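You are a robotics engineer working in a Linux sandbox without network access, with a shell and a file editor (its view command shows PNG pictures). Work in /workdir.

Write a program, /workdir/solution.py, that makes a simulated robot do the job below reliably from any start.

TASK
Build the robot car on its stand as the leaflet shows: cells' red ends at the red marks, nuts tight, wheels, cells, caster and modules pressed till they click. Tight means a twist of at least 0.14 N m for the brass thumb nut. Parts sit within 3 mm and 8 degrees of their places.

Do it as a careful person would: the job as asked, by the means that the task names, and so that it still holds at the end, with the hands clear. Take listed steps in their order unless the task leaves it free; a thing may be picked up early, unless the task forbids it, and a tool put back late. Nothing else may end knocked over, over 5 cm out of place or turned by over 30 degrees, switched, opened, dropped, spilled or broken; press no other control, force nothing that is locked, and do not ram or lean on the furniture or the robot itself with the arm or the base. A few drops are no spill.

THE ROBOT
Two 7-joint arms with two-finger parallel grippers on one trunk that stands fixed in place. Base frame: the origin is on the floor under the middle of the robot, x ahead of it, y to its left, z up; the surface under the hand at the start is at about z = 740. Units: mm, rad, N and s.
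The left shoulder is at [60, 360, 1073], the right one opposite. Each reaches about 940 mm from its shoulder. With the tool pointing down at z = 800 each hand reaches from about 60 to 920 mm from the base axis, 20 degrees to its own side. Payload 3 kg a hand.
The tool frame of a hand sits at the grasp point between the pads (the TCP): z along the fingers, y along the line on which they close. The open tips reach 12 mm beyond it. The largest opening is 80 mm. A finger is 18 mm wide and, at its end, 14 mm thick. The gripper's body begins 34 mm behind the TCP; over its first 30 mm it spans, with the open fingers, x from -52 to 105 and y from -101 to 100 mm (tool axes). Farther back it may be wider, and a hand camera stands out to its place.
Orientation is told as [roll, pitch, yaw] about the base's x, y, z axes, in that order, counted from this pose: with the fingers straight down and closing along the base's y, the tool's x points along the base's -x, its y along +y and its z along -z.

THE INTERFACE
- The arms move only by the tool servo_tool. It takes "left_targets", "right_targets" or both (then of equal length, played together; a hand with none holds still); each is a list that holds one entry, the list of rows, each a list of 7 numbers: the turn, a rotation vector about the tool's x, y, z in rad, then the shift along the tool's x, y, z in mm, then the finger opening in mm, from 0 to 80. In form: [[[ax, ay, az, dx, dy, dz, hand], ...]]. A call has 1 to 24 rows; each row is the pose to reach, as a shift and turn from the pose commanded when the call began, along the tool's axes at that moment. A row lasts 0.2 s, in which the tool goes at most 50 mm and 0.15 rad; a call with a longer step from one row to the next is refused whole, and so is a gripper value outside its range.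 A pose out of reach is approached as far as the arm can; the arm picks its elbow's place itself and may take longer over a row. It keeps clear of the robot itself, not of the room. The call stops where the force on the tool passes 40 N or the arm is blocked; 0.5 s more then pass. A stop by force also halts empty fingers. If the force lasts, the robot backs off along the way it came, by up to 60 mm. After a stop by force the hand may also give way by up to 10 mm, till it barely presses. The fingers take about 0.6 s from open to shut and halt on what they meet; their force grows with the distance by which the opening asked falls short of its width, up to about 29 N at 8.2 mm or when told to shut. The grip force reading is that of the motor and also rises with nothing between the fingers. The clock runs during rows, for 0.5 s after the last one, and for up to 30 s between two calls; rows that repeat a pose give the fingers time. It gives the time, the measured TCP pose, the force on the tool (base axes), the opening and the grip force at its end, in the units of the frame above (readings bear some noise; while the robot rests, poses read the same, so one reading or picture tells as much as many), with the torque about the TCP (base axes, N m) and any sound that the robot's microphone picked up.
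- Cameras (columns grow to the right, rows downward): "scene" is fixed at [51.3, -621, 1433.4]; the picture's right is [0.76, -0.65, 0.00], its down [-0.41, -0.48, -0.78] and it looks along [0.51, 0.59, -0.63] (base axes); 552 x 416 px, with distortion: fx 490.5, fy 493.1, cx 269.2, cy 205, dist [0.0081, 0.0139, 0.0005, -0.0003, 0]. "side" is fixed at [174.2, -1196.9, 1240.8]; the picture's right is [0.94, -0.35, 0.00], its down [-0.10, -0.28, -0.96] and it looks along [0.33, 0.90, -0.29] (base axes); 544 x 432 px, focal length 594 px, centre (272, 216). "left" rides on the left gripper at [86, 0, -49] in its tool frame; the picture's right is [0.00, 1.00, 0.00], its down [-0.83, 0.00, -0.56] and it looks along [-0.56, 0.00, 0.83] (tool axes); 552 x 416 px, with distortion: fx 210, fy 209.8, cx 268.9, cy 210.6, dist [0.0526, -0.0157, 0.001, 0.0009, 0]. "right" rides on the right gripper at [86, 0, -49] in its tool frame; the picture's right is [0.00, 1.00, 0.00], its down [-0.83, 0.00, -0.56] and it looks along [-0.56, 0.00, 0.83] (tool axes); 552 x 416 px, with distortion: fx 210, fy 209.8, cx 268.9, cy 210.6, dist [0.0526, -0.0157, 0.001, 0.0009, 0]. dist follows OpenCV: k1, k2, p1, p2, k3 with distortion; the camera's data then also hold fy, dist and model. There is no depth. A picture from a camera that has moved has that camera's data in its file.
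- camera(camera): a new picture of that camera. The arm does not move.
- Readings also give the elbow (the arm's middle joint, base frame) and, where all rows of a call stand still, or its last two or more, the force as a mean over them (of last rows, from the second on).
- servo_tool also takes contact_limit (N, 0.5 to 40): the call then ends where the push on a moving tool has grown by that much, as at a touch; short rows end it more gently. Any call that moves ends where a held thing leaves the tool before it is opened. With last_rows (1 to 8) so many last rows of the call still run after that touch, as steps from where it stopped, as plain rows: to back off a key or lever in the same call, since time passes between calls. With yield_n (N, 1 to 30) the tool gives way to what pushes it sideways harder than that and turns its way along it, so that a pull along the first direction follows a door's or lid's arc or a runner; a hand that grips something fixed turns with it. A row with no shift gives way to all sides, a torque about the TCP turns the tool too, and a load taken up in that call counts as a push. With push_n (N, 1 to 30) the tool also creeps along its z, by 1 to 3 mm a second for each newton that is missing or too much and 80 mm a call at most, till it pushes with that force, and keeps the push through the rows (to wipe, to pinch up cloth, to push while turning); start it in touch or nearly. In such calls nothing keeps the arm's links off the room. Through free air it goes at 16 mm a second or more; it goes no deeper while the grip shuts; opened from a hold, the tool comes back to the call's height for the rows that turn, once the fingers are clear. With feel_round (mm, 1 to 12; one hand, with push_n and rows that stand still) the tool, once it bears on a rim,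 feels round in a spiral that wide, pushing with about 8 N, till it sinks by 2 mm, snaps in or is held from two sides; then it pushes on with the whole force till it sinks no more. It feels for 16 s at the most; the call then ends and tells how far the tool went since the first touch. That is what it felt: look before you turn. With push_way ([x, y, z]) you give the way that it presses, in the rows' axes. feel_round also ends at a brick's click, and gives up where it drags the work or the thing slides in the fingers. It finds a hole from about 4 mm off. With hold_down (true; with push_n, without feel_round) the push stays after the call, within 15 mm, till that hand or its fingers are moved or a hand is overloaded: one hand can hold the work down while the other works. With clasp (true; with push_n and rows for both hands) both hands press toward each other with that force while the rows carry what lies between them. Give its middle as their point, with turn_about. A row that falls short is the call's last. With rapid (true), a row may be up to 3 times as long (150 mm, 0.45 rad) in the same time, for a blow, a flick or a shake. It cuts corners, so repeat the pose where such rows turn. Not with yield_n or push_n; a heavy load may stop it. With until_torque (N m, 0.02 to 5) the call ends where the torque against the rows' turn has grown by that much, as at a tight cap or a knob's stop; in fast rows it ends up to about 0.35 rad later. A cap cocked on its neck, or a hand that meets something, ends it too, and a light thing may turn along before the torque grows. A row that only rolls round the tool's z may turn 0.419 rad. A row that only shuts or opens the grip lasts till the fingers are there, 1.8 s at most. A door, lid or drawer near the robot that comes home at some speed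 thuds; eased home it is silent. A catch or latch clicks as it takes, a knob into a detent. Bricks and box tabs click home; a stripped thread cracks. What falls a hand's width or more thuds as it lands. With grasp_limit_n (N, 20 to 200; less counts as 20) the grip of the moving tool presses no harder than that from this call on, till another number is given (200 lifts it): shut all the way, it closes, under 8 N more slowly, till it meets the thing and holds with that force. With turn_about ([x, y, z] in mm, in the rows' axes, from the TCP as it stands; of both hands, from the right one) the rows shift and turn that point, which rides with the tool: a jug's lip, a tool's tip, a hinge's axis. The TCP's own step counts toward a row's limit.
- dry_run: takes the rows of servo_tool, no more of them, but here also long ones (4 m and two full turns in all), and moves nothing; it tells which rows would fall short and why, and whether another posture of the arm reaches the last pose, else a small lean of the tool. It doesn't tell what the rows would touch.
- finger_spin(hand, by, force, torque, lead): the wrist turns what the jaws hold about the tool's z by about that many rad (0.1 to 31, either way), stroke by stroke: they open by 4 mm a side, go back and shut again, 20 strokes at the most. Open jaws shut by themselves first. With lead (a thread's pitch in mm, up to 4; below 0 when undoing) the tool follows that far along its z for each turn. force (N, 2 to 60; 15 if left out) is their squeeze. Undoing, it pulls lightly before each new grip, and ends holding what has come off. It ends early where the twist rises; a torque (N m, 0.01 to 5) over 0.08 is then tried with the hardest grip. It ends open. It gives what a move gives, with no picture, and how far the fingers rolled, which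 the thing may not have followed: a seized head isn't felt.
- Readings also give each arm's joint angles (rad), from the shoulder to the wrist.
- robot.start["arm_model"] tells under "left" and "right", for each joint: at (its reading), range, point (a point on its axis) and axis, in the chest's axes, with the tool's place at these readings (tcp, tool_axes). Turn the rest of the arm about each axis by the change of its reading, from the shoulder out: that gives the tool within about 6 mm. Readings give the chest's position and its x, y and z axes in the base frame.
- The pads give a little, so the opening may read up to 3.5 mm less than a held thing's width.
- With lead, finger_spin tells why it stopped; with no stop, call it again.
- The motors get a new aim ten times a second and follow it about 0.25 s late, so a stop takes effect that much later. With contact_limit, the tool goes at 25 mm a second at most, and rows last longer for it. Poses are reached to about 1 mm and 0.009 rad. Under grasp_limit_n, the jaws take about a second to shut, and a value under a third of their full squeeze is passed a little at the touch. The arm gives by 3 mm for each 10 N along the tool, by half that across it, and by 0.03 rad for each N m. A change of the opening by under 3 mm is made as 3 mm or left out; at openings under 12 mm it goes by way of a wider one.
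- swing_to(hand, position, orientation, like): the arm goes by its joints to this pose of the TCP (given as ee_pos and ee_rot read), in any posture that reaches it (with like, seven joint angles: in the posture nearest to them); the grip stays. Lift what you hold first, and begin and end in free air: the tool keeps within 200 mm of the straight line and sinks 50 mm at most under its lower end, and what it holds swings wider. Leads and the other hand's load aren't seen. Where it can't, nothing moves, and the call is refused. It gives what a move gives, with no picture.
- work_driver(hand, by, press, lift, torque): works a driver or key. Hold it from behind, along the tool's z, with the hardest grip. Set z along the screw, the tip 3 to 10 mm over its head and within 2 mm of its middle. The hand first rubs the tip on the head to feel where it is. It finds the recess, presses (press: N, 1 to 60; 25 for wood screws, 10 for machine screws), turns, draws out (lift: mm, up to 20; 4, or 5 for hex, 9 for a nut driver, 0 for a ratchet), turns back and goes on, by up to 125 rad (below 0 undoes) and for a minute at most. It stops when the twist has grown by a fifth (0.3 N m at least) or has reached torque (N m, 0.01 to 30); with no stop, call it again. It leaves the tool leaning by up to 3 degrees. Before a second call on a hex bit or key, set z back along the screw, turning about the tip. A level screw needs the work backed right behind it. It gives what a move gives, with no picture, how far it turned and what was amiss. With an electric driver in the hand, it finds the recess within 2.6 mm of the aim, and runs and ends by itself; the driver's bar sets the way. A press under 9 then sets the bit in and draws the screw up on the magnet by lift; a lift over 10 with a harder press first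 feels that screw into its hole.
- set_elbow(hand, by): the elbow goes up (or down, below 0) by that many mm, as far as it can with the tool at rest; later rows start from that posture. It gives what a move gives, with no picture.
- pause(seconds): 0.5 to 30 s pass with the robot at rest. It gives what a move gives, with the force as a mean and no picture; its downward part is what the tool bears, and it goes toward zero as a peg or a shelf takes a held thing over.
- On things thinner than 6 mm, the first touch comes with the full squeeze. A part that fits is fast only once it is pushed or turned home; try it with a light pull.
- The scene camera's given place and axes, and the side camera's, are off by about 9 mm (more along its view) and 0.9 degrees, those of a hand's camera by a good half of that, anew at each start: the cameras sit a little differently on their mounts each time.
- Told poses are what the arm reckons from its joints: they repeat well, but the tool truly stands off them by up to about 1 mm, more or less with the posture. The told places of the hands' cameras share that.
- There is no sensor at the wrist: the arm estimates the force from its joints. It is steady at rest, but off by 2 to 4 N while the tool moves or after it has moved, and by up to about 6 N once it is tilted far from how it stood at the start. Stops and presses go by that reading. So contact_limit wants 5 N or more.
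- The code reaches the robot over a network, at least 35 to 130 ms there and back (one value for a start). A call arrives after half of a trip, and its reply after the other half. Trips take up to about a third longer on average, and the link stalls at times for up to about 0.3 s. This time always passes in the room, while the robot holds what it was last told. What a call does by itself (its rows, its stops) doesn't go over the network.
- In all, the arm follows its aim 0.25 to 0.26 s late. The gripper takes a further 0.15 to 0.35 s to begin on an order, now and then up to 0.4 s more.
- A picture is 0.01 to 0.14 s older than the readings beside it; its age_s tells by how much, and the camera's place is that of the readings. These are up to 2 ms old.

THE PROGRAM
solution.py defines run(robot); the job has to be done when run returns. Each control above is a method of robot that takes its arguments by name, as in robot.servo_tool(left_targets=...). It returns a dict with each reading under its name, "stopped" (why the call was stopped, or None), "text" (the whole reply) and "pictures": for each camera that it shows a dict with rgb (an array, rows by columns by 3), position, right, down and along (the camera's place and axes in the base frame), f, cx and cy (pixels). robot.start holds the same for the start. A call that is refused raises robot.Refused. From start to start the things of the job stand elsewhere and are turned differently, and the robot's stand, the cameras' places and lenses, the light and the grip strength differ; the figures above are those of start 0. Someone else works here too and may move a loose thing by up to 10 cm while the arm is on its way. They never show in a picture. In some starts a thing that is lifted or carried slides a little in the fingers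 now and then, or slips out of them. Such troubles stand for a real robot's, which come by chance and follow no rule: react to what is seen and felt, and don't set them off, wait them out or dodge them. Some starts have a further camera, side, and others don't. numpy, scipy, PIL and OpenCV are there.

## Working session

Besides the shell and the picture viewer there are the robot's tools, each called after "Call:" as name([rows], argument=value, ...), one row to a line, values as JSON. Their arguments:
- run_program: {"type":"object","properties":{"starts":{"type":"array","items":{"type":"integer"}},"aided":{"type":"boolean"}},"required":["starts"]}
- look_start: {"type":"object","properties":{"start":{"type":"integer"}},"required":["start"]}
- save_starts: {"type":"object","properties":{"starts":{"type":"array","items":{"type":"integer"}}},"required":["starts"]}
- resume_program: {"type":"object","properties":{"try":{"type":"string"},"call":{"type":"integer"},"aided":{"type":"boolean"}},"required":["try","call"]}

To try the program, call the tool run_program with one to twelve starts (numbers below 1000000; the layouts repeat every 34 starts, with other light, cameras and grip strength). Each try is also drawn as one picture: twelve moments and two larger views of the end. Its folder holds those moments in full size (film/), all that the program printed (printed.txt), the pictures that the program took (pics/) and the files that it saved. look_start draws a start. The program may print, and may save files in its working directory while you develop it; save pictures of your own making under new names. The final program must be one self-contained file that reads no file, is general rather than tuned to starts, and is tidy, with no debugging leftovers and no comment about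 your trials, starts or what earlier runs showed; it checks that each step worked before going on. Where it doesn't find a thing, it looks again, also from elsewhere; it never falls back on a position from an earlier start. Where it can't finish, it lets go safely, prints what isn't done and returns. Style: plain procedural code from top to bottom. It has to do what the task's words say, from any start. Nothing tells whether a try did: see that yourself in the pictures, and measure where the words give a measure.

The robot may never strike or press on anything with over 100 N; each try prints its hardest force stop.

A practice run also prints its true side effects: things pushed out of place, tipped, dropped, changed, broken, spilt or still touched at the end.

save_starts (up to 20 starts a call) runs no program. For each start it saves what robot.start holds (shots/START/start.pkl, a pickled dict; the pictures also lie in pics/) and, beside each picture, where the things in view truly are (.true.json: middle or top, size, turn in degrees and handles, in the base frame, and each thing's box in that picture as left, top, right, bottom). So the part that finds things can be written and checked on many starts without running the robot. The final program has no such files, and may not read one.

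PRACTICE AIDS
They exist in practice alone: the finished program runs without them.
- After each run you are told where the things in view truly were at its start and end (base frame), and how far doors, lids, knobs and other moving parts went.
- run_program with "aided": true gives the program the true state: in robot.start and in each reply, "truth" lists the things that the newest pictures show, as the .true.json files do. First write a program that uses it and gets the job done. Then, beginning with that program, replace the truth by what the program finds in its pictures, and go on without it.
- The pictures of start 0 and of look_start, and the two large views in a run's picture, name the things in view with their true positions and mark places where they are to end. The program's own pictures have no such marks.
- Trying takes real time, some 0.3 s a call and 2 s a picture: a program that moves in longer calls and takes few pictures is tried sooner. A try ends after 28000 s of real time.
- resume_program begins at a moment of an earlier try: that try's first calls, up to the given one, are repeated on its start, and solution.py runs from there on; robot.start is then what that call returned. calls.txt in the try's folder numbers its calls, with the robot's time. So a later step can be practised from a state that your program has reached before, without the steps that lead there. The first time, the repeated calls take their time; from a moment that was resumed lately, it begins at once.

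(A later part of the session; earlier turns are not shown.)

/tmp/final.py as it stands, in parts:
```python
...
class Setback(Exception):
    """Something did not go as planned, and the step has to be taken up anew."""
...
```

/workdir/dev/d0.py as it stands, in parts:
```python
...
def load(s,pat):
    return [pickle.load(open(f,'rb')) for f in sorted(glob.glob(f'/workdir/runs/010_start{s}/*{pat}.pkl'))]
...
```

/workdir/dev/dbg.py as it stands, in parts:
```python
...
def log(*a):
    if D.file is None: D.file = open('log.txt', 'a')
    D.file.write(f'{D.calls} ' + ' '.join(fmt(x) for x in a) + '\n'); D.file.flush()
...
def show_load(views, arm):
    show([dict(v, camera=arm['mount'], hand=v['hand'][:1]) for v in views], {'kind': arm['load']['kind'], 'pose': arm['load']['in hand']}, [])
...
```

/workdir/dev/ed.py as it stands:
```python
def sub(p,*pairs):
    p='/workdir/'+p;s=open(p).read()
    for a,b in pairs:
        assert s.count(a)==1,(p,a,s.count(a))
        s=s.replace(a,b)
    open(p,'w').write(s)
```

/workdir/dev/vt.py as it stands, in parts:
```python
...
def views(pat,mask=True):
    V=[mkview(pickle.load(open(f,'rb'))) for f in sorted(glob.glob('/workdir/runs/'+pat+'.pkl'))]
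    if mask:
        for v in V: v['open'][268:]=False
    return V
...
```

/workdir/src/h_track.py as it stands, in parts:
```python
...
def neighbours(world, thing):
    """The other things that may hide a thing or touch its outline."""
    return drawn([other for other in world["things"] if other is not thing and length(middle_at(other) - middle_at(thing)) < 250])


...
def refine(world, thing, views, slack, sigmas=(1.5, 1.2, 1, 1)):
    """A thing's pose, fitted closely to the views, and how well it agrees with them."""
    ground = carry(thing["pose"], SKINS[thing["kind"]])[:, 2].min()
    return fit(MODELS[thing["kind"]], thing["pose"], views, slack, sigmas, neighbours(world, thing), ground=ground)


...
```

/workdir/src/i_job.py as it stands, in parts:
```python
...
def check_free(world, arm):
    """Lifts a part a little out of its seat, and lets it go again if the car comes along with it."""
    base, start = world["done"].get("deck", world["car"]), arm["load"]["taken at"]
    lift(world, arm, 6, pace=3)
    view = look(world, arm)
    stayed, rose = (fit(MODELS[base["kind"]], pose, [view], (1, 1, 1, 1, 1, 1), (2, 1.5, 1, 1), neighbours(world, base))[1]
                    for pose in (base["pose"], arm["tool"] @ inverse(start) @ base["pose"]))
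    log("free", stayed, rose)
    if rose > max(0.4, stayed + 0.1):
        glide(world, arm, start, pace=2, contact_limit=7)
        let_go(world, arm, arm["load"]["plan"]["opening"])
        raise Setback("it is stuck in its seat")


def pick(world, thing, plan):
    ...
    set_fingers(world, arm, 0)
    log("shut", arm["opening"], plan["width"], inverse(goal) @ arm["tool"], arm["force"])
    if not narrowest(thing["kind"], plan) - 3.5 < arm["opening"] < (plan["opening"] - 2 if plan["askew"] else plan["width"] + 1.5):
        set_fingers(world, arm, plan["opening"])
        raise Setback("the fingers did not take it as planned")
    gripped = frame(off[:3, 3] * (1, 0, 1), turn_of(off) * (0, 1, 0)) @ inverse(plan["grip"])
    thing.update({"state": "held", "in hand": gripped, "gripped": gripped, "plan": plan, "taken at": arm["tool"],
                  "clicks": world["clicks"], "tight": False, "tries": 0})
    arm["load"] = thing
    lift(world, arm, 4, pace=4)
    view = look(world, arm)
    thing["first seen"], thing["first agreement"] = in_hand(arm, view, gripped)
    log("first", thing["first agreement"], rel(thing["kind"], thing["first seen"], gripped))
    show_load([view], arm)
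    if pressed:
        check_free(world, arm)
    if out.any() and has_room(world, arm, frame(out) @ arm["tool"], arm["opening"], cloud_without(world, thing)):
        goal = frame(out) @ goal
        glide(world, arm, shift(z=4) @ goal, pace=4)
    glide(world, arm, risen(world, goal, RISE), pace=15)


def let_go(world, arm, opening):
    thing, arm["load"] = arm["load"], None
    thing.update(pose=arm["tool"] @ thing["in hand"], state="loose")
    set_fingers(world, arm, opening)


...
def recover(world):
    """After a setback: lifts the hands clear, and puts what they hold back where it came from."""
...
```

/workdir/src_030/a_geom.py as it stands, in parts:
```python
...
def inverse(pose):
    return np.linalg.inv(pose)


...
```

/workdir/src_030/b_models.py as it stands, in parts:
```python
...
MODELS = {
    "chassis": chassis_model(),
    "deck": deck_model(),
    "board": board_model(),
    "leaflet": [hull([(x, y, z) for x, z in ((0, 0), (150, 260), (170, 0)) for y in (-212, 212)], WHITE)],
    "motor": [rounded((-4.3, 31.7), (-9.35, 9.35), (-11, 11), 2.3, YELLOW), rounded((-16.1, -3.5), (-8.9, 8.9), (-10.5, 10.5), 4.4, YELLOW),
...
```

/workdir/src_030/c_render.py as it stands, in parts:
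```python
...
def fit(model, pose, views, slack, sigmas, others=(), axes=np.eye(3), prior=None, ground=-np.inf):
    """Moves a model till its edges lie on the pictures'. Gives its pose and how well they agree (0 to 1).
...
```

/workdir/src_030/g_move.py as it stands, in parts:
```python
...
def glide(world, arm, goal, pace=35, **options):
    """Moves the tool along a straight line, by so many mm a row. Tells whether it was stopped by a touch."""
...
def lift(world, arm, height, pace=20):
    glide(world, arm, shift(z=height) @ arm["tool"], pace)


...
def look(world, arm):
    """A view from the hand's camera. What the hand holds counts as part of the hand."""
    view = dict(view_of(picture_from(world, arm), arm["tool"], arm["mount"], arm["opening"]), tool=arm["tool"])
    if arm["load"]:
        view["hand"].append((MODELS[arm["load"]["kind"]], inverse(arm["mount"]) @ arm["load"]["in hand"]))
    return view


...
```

```bash
cd /workdir/dev; export OMP_NUM_THREADS=1 OPENBLAS_NUM_THREADS=1; python - <<'E'
from ed import sub
sub('src/i_job.py',('''    base, start = world["done"].get("deck", world["car"]), arm["load"]["taken at"]
    lift(world, arm, 6, pace=3)
    view = look(world, arm)
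    stayed, rose = (fit(MODELS[base["kind"]], pose, [view], (1, 1, 1, 1, 1, 1), (2, 1.5, 1, 1), neighbours(world, base))[1]
                    for pose in (base["pose"], arm["tool"] @ inverse(start) @ base["pose"]))
    log("free", stayed, rose)
    if rose > max(0.4, stayed + 0.1):
        glide(world, arm, start, pace=2, contact_limit=7)
''','''    base, views = world["done"].get("deck", world["car"]), [look(world, arm)]
    lift(world, arm, 8, pace=3)
    views.append(look(world, arm))
    before, after = (refine(world, base, [view], (0.5, 0.5, 0.5, 0.2, 0.2, 0.5))[1] for view in views)
    log("free", before, after)
    if after < 0.75 * before - 0.1:
        glide(world, arm, arm["load"]["taken at"], pace=2, contact_limit=7)
'''),('''    show_load([view], arm)
    if pressed:
        check_free(world, arm)
''','''    show_load([view], arm)
'''),('''    arm["load"] = thing
    lift(world, arm, 4, pace=4)
''','''    arm["load"] = thing
    if pressed:
        check_free(world, arm)
    lift(world, arm, 4, pace=4)
'''))
E
cd ..; ./mk.sh >/dev/null
```

```text
(no output)
```

Call:
resume_program(try="030_start84", call=332)

```text
start 84: the program ran to its end; ended at 1233 s after 365 calls; force stops 0; side effects: car chassis is still touched; car caster is still touched; picture: runs/033_start84/film.png
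truly, at the start (base frame, mm): gear motor middle [711.0, 398.0, 751.0], turned 13.0 degrees; gear motor middle [574.0, -117.0, 751.0], turned 26.0 degrees; upper deck middle [781.0, 163.0, 762.0], turned -94.0 degrees; lithium cell middle [588.0, 369.0, 749.0], turned -141.0 degrees; lithium cell middle [585.0, 224.0, 749.0], turned 133.0 degrees; ball caster middle [805.0, 372.0, 754.0], turned -62.0 degrees; car wheel middle [880.0, 411.0, 750.0], turned -73.0 degrees; car wheel middle [807.0, -157.0, 750.0], turned -15.0 degrees; brass thumb nut middle [879.0, -145.0, 747.0], turned -16.0 degrees; brass thumb nut middle [740.0, -210.0, 747.0], turned -151.0 degrees; car controller middle [826.0, -362.0, 747.0], turned 125.0 degrees; steering servo middle [700.0, -156.0, 747.0], turned 101.0 degrees; headlamp middle [723.0, -457.0, 746.0], turned 26.0 degrees; headlamp middle [899.0, -264.0, 746.0], turned -78.0 degrees; car buzzer middle [781.0, -233.0, 747.0], turned -10.0 degrees; radio module middle [847.0, -256.0, 744.0], turned -117.0 degrees
truly, at the end (base frame, mm): gear motor middle [711.0, 398.0, 751.0], turned 13.0 degrees; gear motor middle [574.0, -117.0, 751.0], turned 26.0 degrees; upper deck middle [781.0, 163.0, 762.0], turned -94.0 degrees; lithium cell middle [588.0, 369.0, 749.0], turned -141.0 degrees; lithium cell middle [466.0, 165.0, 762.0], turned 63.0 degrees; ball caster middle [555.0, 129.0, 757.0], turned 16.0 degrees; car wheel middle [880.0, 411.0, 750.0], turned -73.0 degrees; car wheel middle [807.0, -157.0, 750.0], turned -15.0 degrees; brass thumb nut middle [879.0, -145.0, 747.0], turned -16.0 degrees; brass thumb nut middle [740.0, -210.0, 747.0], turned -151.0 degrees; car controller middle [826.0, -362.0, 747.0],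 turned 125.0 degrees; steering servo middle [700.0, -156.0, 747.0], turned 101.0 degrees; headlamp middle [723.0, -457.0, 746.0], turned 26.0 degrees; headlamp middle [899.0, -264.0, 746.0], turned -78.0 degrees; car buzzer middle [781.0, -233.0, 747.0], turned -10.0 degrees; radio module middle [847.0, -256.0, 744.0], turned -117.0 degrees
```

```bash
cd /workdir; cat runs/033_start84/log.txt | grep -v "press \|rub" | cut -c1-150
```

```text
0 resumed /workdir/runs/hack84/world_0332.pk 371.00
332 === left cell t=629 cpu=0 real=1
333 PLAN set left  lean 16>23 w 17.8 cost 6 (783.4 -6.2 780.1) (466.1 15.1 749.0)
340 near 0.96
340 found [-0.0 -0.2 -0.1 | 0.0 0.0 -0.0]
342 there 0.75 1.00
342 hover [-0.2 -0.0 0.2 | 0.0 0.2 -0.2]
342 show 1
345 down [-0.1 0.2 -0.7 | 0.2 0.1 -0.2] (-0.4 -0.4 1.7)
346 shut 16.80 17.80 [0.0 0.3 0.0 | 0.2 0.2 -0.2] (0.2 0.1 1.4)
349 free 0.57 0.30
351 SETBACK it is stuck in its seat
359 near 1.00
359 PLAN set left  lean -10>-17 w 17.8 cost 6 (783.0 -6.0 783.2) (466.2 15.3 749.0)
366 near 1.03
366 found [-0.6 -0.2 -0.5 | 0.0 2.0 -0.1]
368 there 0.92 0.99
368 hover [-0.6 -0.3 -0.5 | 0.0 1.1 -0.2]
368 show 2
371 down [-0.2 -0.3 0.0 | 0.3 -0.2 -0.2] (-2.0 -1.1 1.9)
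372 shut 17.00 17.80 [0.3 0.0 0.3 | 0.3 -0.1 -0.2] (-1.5 -0.4 1.1)
374 first 0.53 [1.7 -0.0 1.1 | 0.0 2.3 -0.2]
374 show 3
379 load 0.64 px 0.36 [-0.1 0.0 -0.1 | 0.1 -0.1 -0.3] tight [0.1 -0.0 0.7 | 0.2 0.8 -0.7]
381 set (0.7 -0.8 15.5) (-1.4 -0.3 1.5)
385 laid [466.9 14.4 764.4 | -0.1 0.0 120.1]
385 find cell 0.99
385 rests [465.7 16.9 764.6 | -22.8 -4.4 120.1] loose True
385 show 4
385 PLAN fit right  lean -8>7 w 17.8 cost 9 (465.7 16.9 764.6) (783.6 -6.9 775.7)
394 base 0.24 [-0.4 0.1 -0.0 | 0.2 0.0 -0.3] (775.9 -19.3 766.3)
401 find cell 0.81
401 found [-0.8 0.1 -1.2 | -0.0 -6.6 0.2]
403 there 0.79 1.00
403 hover [-1.0 -0.5 -1.6 | -0.0 -5.2 -0.8]
403 show 5
406 down [-0.2 0.3 0.3 | 0.2 0.1 -0.1] (-0.8 1.1 0.9)
407 shut 17.00 17.80 [-0.3 0.2 0.2 | 0.2 0.1 -0.1] (-1.1 1.1 0.8)
409 first 0.60 [-0.0 -0.5 -0.8 | 0.1 -2.0 0.9]
409 show 6
413 load 0.55 px 0.37 [-0.0 0.0 -0.1 | 0.0 -0.5 -0.0] tight [0.0 -0.2 -0.1 | 0.1 -0.7 0.4]
413 show 7
415 base 0.20 [-0.5 0.1 -0.1 | -0.1 0.0 -0.2] (775.5 -19.2 766.2)
415 show 8
418 aim [-0.5 0.0 0.3 | -0.0 0.1 0.3] (-1.8 1.0 -2.4)
419 in (0.1 0.4 9.3) (-1.7 1.2 -0.5)
422 peck (2.1 0.6 7.7) (-5.0 1.5 0.8)
431 touch (-0.1 0.6 6.5) (0.4 -0.7 0.6)
437   eased (-0.5 -0.3 -0.3) (0.6 -0.5 0.8)
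446   eased (-0.9 -0.1 0.2) (1.3 -0.1 1.8)
446 pressed 6.09
457 change 0.63 [783.2 -6.2 779.9 | -2.1 5.2 -0.4]
457 show 9
463 find cell 0.45
463 among 0.90
463 show 10
469 touch (0.8 0.6 8.9) (-0.1 0.1 2.3)
477   eased (-0.8 -0.5 0.8) (1.4 0.4 1.8)
488   eased (-0.9 -0.6 0.2) (1.9 1.2 0.8)
488 pressed 8.90
501 change 0.63 [783.3 -6.2 779.9 | -46.7 6.8 1.6]
501 show 11
507 find cell 0.39
507 among 0.95
507 show 12
513 near 1.02
513 PLAN set left  lean -20>-27 w 17.8 cost 6 (782.6 -6.5 781.0) (465.2 15.1 749.0)
524 near 1.05
524 found [0.0 0.0 -0.8 | -0.0 -0.7 -0.3]
526 there 0.99 0.99
526 hover [0.1 -0.0 -0.8 | 0.0 0.4 -0.3]
526 show 13
529 down [-0.2 0.0 0.3 | -0.1 0.4 -0.0] (-0.6 -0.2 1.0)
530 shut 17.00 17.80 [-0.2 0.0 0.3 | -0.1 0.2 0.0] (-0.6 -0.2 1.1)
533 free 0.70 0.41
535 SETBACK it is stuck in its seat
543 near 1.00
543 PLAN set left  lean 27>35 w 17.8 cost 10 (782.3 -6.5 778.6) (465.2 15.1 749.0)
551 near 0.90
551 found [1.2 -0.4 1.9 | 0.0 -1.1 -0.6]
553 there 0.62 0.98
553 hover [1.0 -0.3 2.1 | -0.0 -0.9 -0.7]
553 show 14
556 down [0.2 -0.2 0.9 | -0.0 0.4 0.2] (-0.5 -1.6 1.6)
557 shut 17.00 17.80 [-0.2 0.2 0.9 | -0.1 0.2 0.3] (0.3 -0.9 1.7)
559 first 0.44 [-1.2 -0.1 -2.6 | -0.0 -5.1 -0.1]
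559 show 15
564 load 0.34 px 0.36 [-0.0 -0.1 -0.0 | -0.0 -0.2 -0.1] tight [-0.0 -0.3 -0.1 | -0.1 0.4 -0.1]
566 set (-0.8 0.0 14.1) (-2.2 -0.1 1.1)
570 laid [464.5 15.2 763.1 | -0.9 -0.0 149.8]
570 find cell 0.44
570 near 0.38
570 rests [464.5 15.2 763.1 | -0.9 -0.0 149.8] lost False
570 show 16
577 find cell 0.86
577 show 17
583 find cell 0.96
583 PLAN fit right  lean 5>-7 w 17.8 cost 9 (463.9 14.4 762.1) (782.9 -6.7 775.6)
592 base 0.36 [-0.1 -1.1 -0.7 | 0.1 0.1 -0.6] (775.4 -20.3 765.5)
599 find cell 0.84
599 found [-1.4 -0.3 -1.7 | 0.0 3.8 -0.0]
601 there 0.68 1.00
601 hover [-1.4 -1.3 -1.5 | 0.0 3.8 -0.3]
601 show 18
604 down [0.5 -0.1 0.2 | 0.2 0.0 -0.1] (0.7 0.4 1.9)
605 shut 17.00 17.80 [0.6 -0.2 0.1 | 0.2 0.1 -0.1] (0.2 0.4 1.4)
607 first 0.58 [0.1 0.0 -0.6 | 0.0 2.4 -0.1]
607 show 19
611 load 0.61 px 0.76 [-0.2 -0.2 -0.2 | -0.0 0.3 0.2] tight [-0.0 -0.3 -0.1 | -0.0 1.5 0.1]
611 show 20
613 base 0.33 [0.7 0.2 1.6 | 0.0 0.0 0.2] (776.1 -20.1 767.1)
613 show 21
616 aim [0.5 0.3 -0.0 | 0.0 0.5 0.0] (-1.1 1.4 1.2)
617 in (1.0 0.1 8.8) (-2.2 0.6 4.5)
620 peck (-1.9 -0.0 6.5) (-0.4 1.1 2.5)
629 touch (0.8 -0.0 7.5) (-2.2 1.4 1.1)
635   eased (-0.7 -0.5 0.2) (-1.5 0.6 1.4)
644   eased (-0.6 -0.5 0.0) (-0.9 1.1 1.2)
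644 pressed 7.05
656 change 0.64 [782.9 -12.7 782.0 | -33.5 7.6 1.3]
656 show 22
662 find cell 0.11
662 among 0.91
662 show 23
668 near 0.95
668 PLAN set left  lean 30>37 w 17.8 cost 7 (783.3 -12.7 781.0) (465.8 165.2 749.0)
678 near 0.87
678 found [0.4 -0.4 1.0 | -0.0 -0.1 0.0]
680 there 0.57 0.91
680 hover [0.5 -0.4 0.9 | 0.0 0.0 0.0]
680 show 24
683 down [0.1 0.6 0.1 | -0.0 -0.0 -0.0] (-0.2 -1.2 1.3)
684 shut 17.00 17.80 [-0.0 0.6 -0.0 | -0.0 0.1 -0.1] (-0.4 -1.2 1.2)
687 free 0.26 0.12
689 first 0.40 [0.4 -0.1 0.7 | -0.0 1.8 -0.1]
689 show 25
694 load 0.30 px 0.41 [0.1 0.0 0.1 | 0.0 -0.3 0.0] tight [0.0 -0.1 0.1 | -0.0 -0.3 -0.0]
696 set (-0.6 -0.5 14.7) (-2.6 0.7 3.8)
697 REAL TIME CUT
697 END t=1233 cpu=70 real=1503
```

```bash
cd /workdir/dev; export OMP_NUM_THREADS=1 OPENBLAS_NUM_THREADS=1; grep -n "def check_free" -A16 ../src/i_job.py; grep -n "^def fetch" -A17 ../src/i_job.py; grep -n "pressed" ../src/i_job.py
```

```text
41:def check_free(world, arm):
42-    """Lifts a part a little out of its seat, and lets it go again if the car comes along with it."""
43-    base, views = world["done"].get("deck", world["car"]), [look(world, arm)]
44-    lift(world, arm, 8, pace=3)
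45-    views.append(look(world, arm))
46-    before, after = (refine(world, base, [view], (0.5, 0.5, 0.5, 0.2, 0.2, 0.5))[1] for view in views)
47-    log("free", before, after)
48-    if after < 0.75 * before - 0.1:
49-        glide(world, arm, arm["load"]["taken at"], pace=2, contact_limit=7)
50-        let_go(world, arm, arm["load"]["plan"]["opening"])
51-        raise Setback("it is stuck in its seat")
52-
53-
54-def pick(world, thing, plan):
55-    """Takes a part up, and notes how it looks in the hand."""
56-    arm, pressed = plan["arm"], thing["tries"] > 0
57-    goal = take_aim(world, thing, plan)
478:def fetch(world, thing):
479-    """Moves a part to a free spot. Tells whether that could be done."""
480-    for _ in range(8):
481-        try:
482-            find_lost(world)
483-            make_sure(world, thing)
484-            plan = plan_fetch(world, thing)
485-            if plan is None:
486-                return False
487-            move_part(world, thing, plan)
488-            if "sweep" not in plan:
489-                return True
490-        except Setback as setback:
491-            log("SETBACK", setback)
492-            recover(world)
493-    return False
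494-
495-
56:    arm, pressed = plan["arm"], thing["tries"] > 0
74:    if pressed:
284:    A part that can be pressed home in the hand is pressed till it clicks.
379:    """Whether a loose part stands in its seat, so that it only has to be pressed or screwed home."""
417:    log("pressed", left)
```

```bash
cd /workdir/dev; export OMP_NUM_THREADS=1 OPENBLAS_NUM_THREADS=1; python - <<'E'
from ed import sub
sub('src/i_job.py',('''def check_free(world, arm):
    """Lifts a part a little out of its seat, and lets it go again if the car comes along with it."""
    base, views''','''def check_free(world, arm, thing):
    """Lifts a part a little out of its seat. If the car comes along, it is let go again, to be pressed once more."""
    base, views'''),
('''        glide(world, arm, arm["load"]["taken at"], pace=2, contact_limit=7)
        let_go(world, arm, arm["load"]["plan"]["opening"])
        raise Setback("it is stuck in its seat")
''','''        glide(world, arm, thing["taken at"], pace=2, contact_limit=7)
        let_go(world, arm, thing["plan"]["opening"])
        thing["tries"] = 1
        raise Setback("it is stuck in its seat")
'''),('''        check_free(world, arm)
''','''        check_free(world, arm, thing)
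'''),
('''    """Moves a part to a free spot. Tells whether that could be done."""
''','''    """Moves a part to a free spot. Tells whether that could be done. One that lies in its seat is tried only once."""
'''),
('''        except Setback as setback:
            log("SETBACK", setback)
            recover(world)
    return False
''','''        except Setback as setback:
            log("SETBACK", setback)
            if thing["tries"]:
                raise
            recover(world)
    return False
'''))
E
cd ..; python - <<'E'
import json
c=json.load(open('dev/config.json'));c['real']=240
json.dump(c,open('dev/config.json','w'))
E
./mk.sh >/dev/null; cat dev/final.py | head -50
```

```text
import ast,glob,re,sys
s=''.join(open(f).read() for f in sorted(glob.glob('/workdir/src/*.py')))
drop=set()
for n in ast.walk(ast.parse(s)):
    if isinstance(n,ast.Expr) and isinstance(n.value,ast.Call) and getattr(n.value.func,'id','') in('log','show','show_load','log_plan'):
        drop|=set(range(n.lineno,n.end_lineno+1))
s=''.join(l for k,l in enumerate(s.splitlines(True),1) if k not in drop and '# DEV' not in l)
L=s.splitlines(True)
for n in ast.walk(ast.parse(s)):
    if isinstance(n,ast.ExceptHandler) and n.name and not any(isinstance(m,ast.Name) and m.id==n.name for m in ast.walk(n)):
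        L[n.lineno-1]=L[n.lineno-1].replace(' as '+n.name,'')
s=''.join(L)
for f in ast.walk(ast.parse(s)):
    if isinstance(f,ast.FunctionDef):
        st={m.id for m in ast.walk(f) if isinstance(m,ast.Name) and isinstance(m.ctx,ast.Store)}|{a.arg for a in f.args.args}
        ld={m.id for m in ast.walk(f) if isinstance(m,ast.Name) and isinstance(m.ctx,ast.Load)}
        if st-ld-{'_'}: print('unused in',f.name,st-ld-{'_'})
out=sys.argv[1] if len(sys.argv)>1 else '/workdir/solution.py'
open(out,'w').write(s);print(len(s.splitlines()),'lines; longest',max(map(len,s.splitlines())))
```

Call:
resume_program(try="030_start84", call=332)

```text
start 84: the program ran to its end; ended at 682 s after 33 calls; force stops 0; side effects: none; picture: runs/034_start84/film.png
truly, at the start (base frame, mm): gear motor middle [711.0, 398.0, 751.0], turned 13.0 degrees; gear motor middle [574.0, -117.0, 751.0], turned 26.0 degrees; upper deck middle [781.0, 163.0, 762.0], turned -94.0 degrees; lithium cell middle [588.0, 369.0, 749.0], turned -141.0 degrees; lithium cell middle [585.0, 224.0, 749.0], turned 133.0 degrees; ball caster middle [805.0, 372.0, 754.0], turned -62.0 degrees; car wheel middle [880.0, 411.0, 750.0], turned -73.0 degrees; car wheel middle [807.0, -157.0, 750.0], turned -15.0 degrees; brass thumb nut middle [879.0, -145.0, 747.0], turned -16.0 degrees; brass thumb nut middle [740.0, -210.0, 747.0], turned -151.0 degrees; car controller middle [826.0, -362.0, 747.0], turned 125.0 degrees; steering servo middle [700.0, -156.0, 747.0], turned 101.0 degrees; headlamp middle [723.0, -457.0, 746.0], turned 26.0 degrees; headlamp middle [899.0, -264.0, 746.0], turned -78.0 degrees; car buzzer middle [781.0, -233.0, 747.0], turned -10.0 degrees; radio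 module middle [847.0, -256.0, 744.0], turned -117.0 degrees
truly, at the end (base frame, mm): gear motor middle [711.0, 398.0, 751.0], turned 13.0 degrees; gear motor middle [574.0, -117.0, 751.0], turned 26.0 degrees; upper deck middle [781.0, 163.0, 762.0], turned -94.0 degrees; lithium cell middle [588.0, 369.0, 749.0], turned -141.0 degrees; lithium cell middle [784.0, -8.0, 776.0], turned -91.0 degrees; ball caster middle [690.0, -20.0, 767.0], turned -135.0 degrees; car wheel middle [880.0, 411.0, 750.0], turned -73.0 degrees; car wheel middle [807.0, -157.0, 750.0], turned -15.0 degrees; brass thumb nut middle [879.0, -145.0, 747.0], turned -16.0 degrees; brass thumb nut middle [740.0, -210.0, 747.0], turned -151.0 degrees; car controller middle [826.0, -362.0, 747.0], turned 125.0 degrees; steering servo middle [700.0, -156.0, 747.0], turned 101.0 degrees; headlamp middle [723.0, -457.0, 746.0], turned 26.0 degrees; headlamp middle [899.0, -264.0, 746.0], turned -78.0 degrees; car buzzer middle [781.0, -233.0, 747.0], turned -10.0 degrees; radio module middle [847.0, -256.0, 744.0], turned -117.0 degrees
```

```bash
cd /workdir; cat $(ls -d runs/03*_start84 | tail -1)/log.txt | cut -c1-130
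```

```text
0 resumed /workdir/runs/hack84/world_0332.pk 371.00
332 === left cell t=629 cpu=0 real=1
333 PLAN set left  lean 16>23 w 17.8 cost 6 (783.4 -6.2 780.1) (466.1 15.1 749.0)
340 near 0.96
340 found [-0.1 -0.2 -0.0 | -0.0 0.0 -0.0]
342 there 0.76 1.00
342 hover [-0.2 -0.1 0.2 | 0.0 0.3 -0.2]
342 show 1
345 down [0.3 0.1 -0.1 | 0.1 -0.2 -0.2] (-1.0 -0.9 0.5)
346 shut 16.60 17.80 [0.3 -0.0 -0.2 | 0.1 -0.2 -0.2] (-0.8 -1.3 0.8)
349 free 0.50 0.18
351 SETBACK it is stuck in its seat
351 SETBACK it is stuck in its seat
358 touch (0.5 0.0 11.9) (-0.8 -0.9 1.8)
359   press 5 (0.1 -0.1 0.0) (-1.4 -0.6 5.0) 0.00
360   press 9 (0.2 -0.3 -0.1) (-1.6 -1.2 8.8) 0.00
361   press 13 (0.3 -0.8 -0.7) (-2.6 -0.8 12.5) 0.00
362 SOUND heard: snap
362   press 17 (-0.4 0.6 -11.9) (-6.2 1.1 12.4) 0.00
363   eased (-0.6 0.8 -11.7) (-0.9 -1.2 1.5)
363 pressed 0.23
365 DONE left cell
365 === right cell t=682 cpu=4 real=106
365 END t=682 cpu=4 real=106
```

```bash
cd /workdir; export OMP_NUM_THREADS=1 OPENBLAS_NUM_THREADS=1; rm -rf src_035; cp -r src src_035; python dev/final.py; python dev/lint.py solution.py; python -m py_compile solution.py; grep -n "open(\|pickle\|truth\|log(\|show(" solution.py | grep -v "np.log"; cp solution.py dev/solution_035.py
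```

```text
2583 lines; longest 140
undefined set()
unused {'run'}
```

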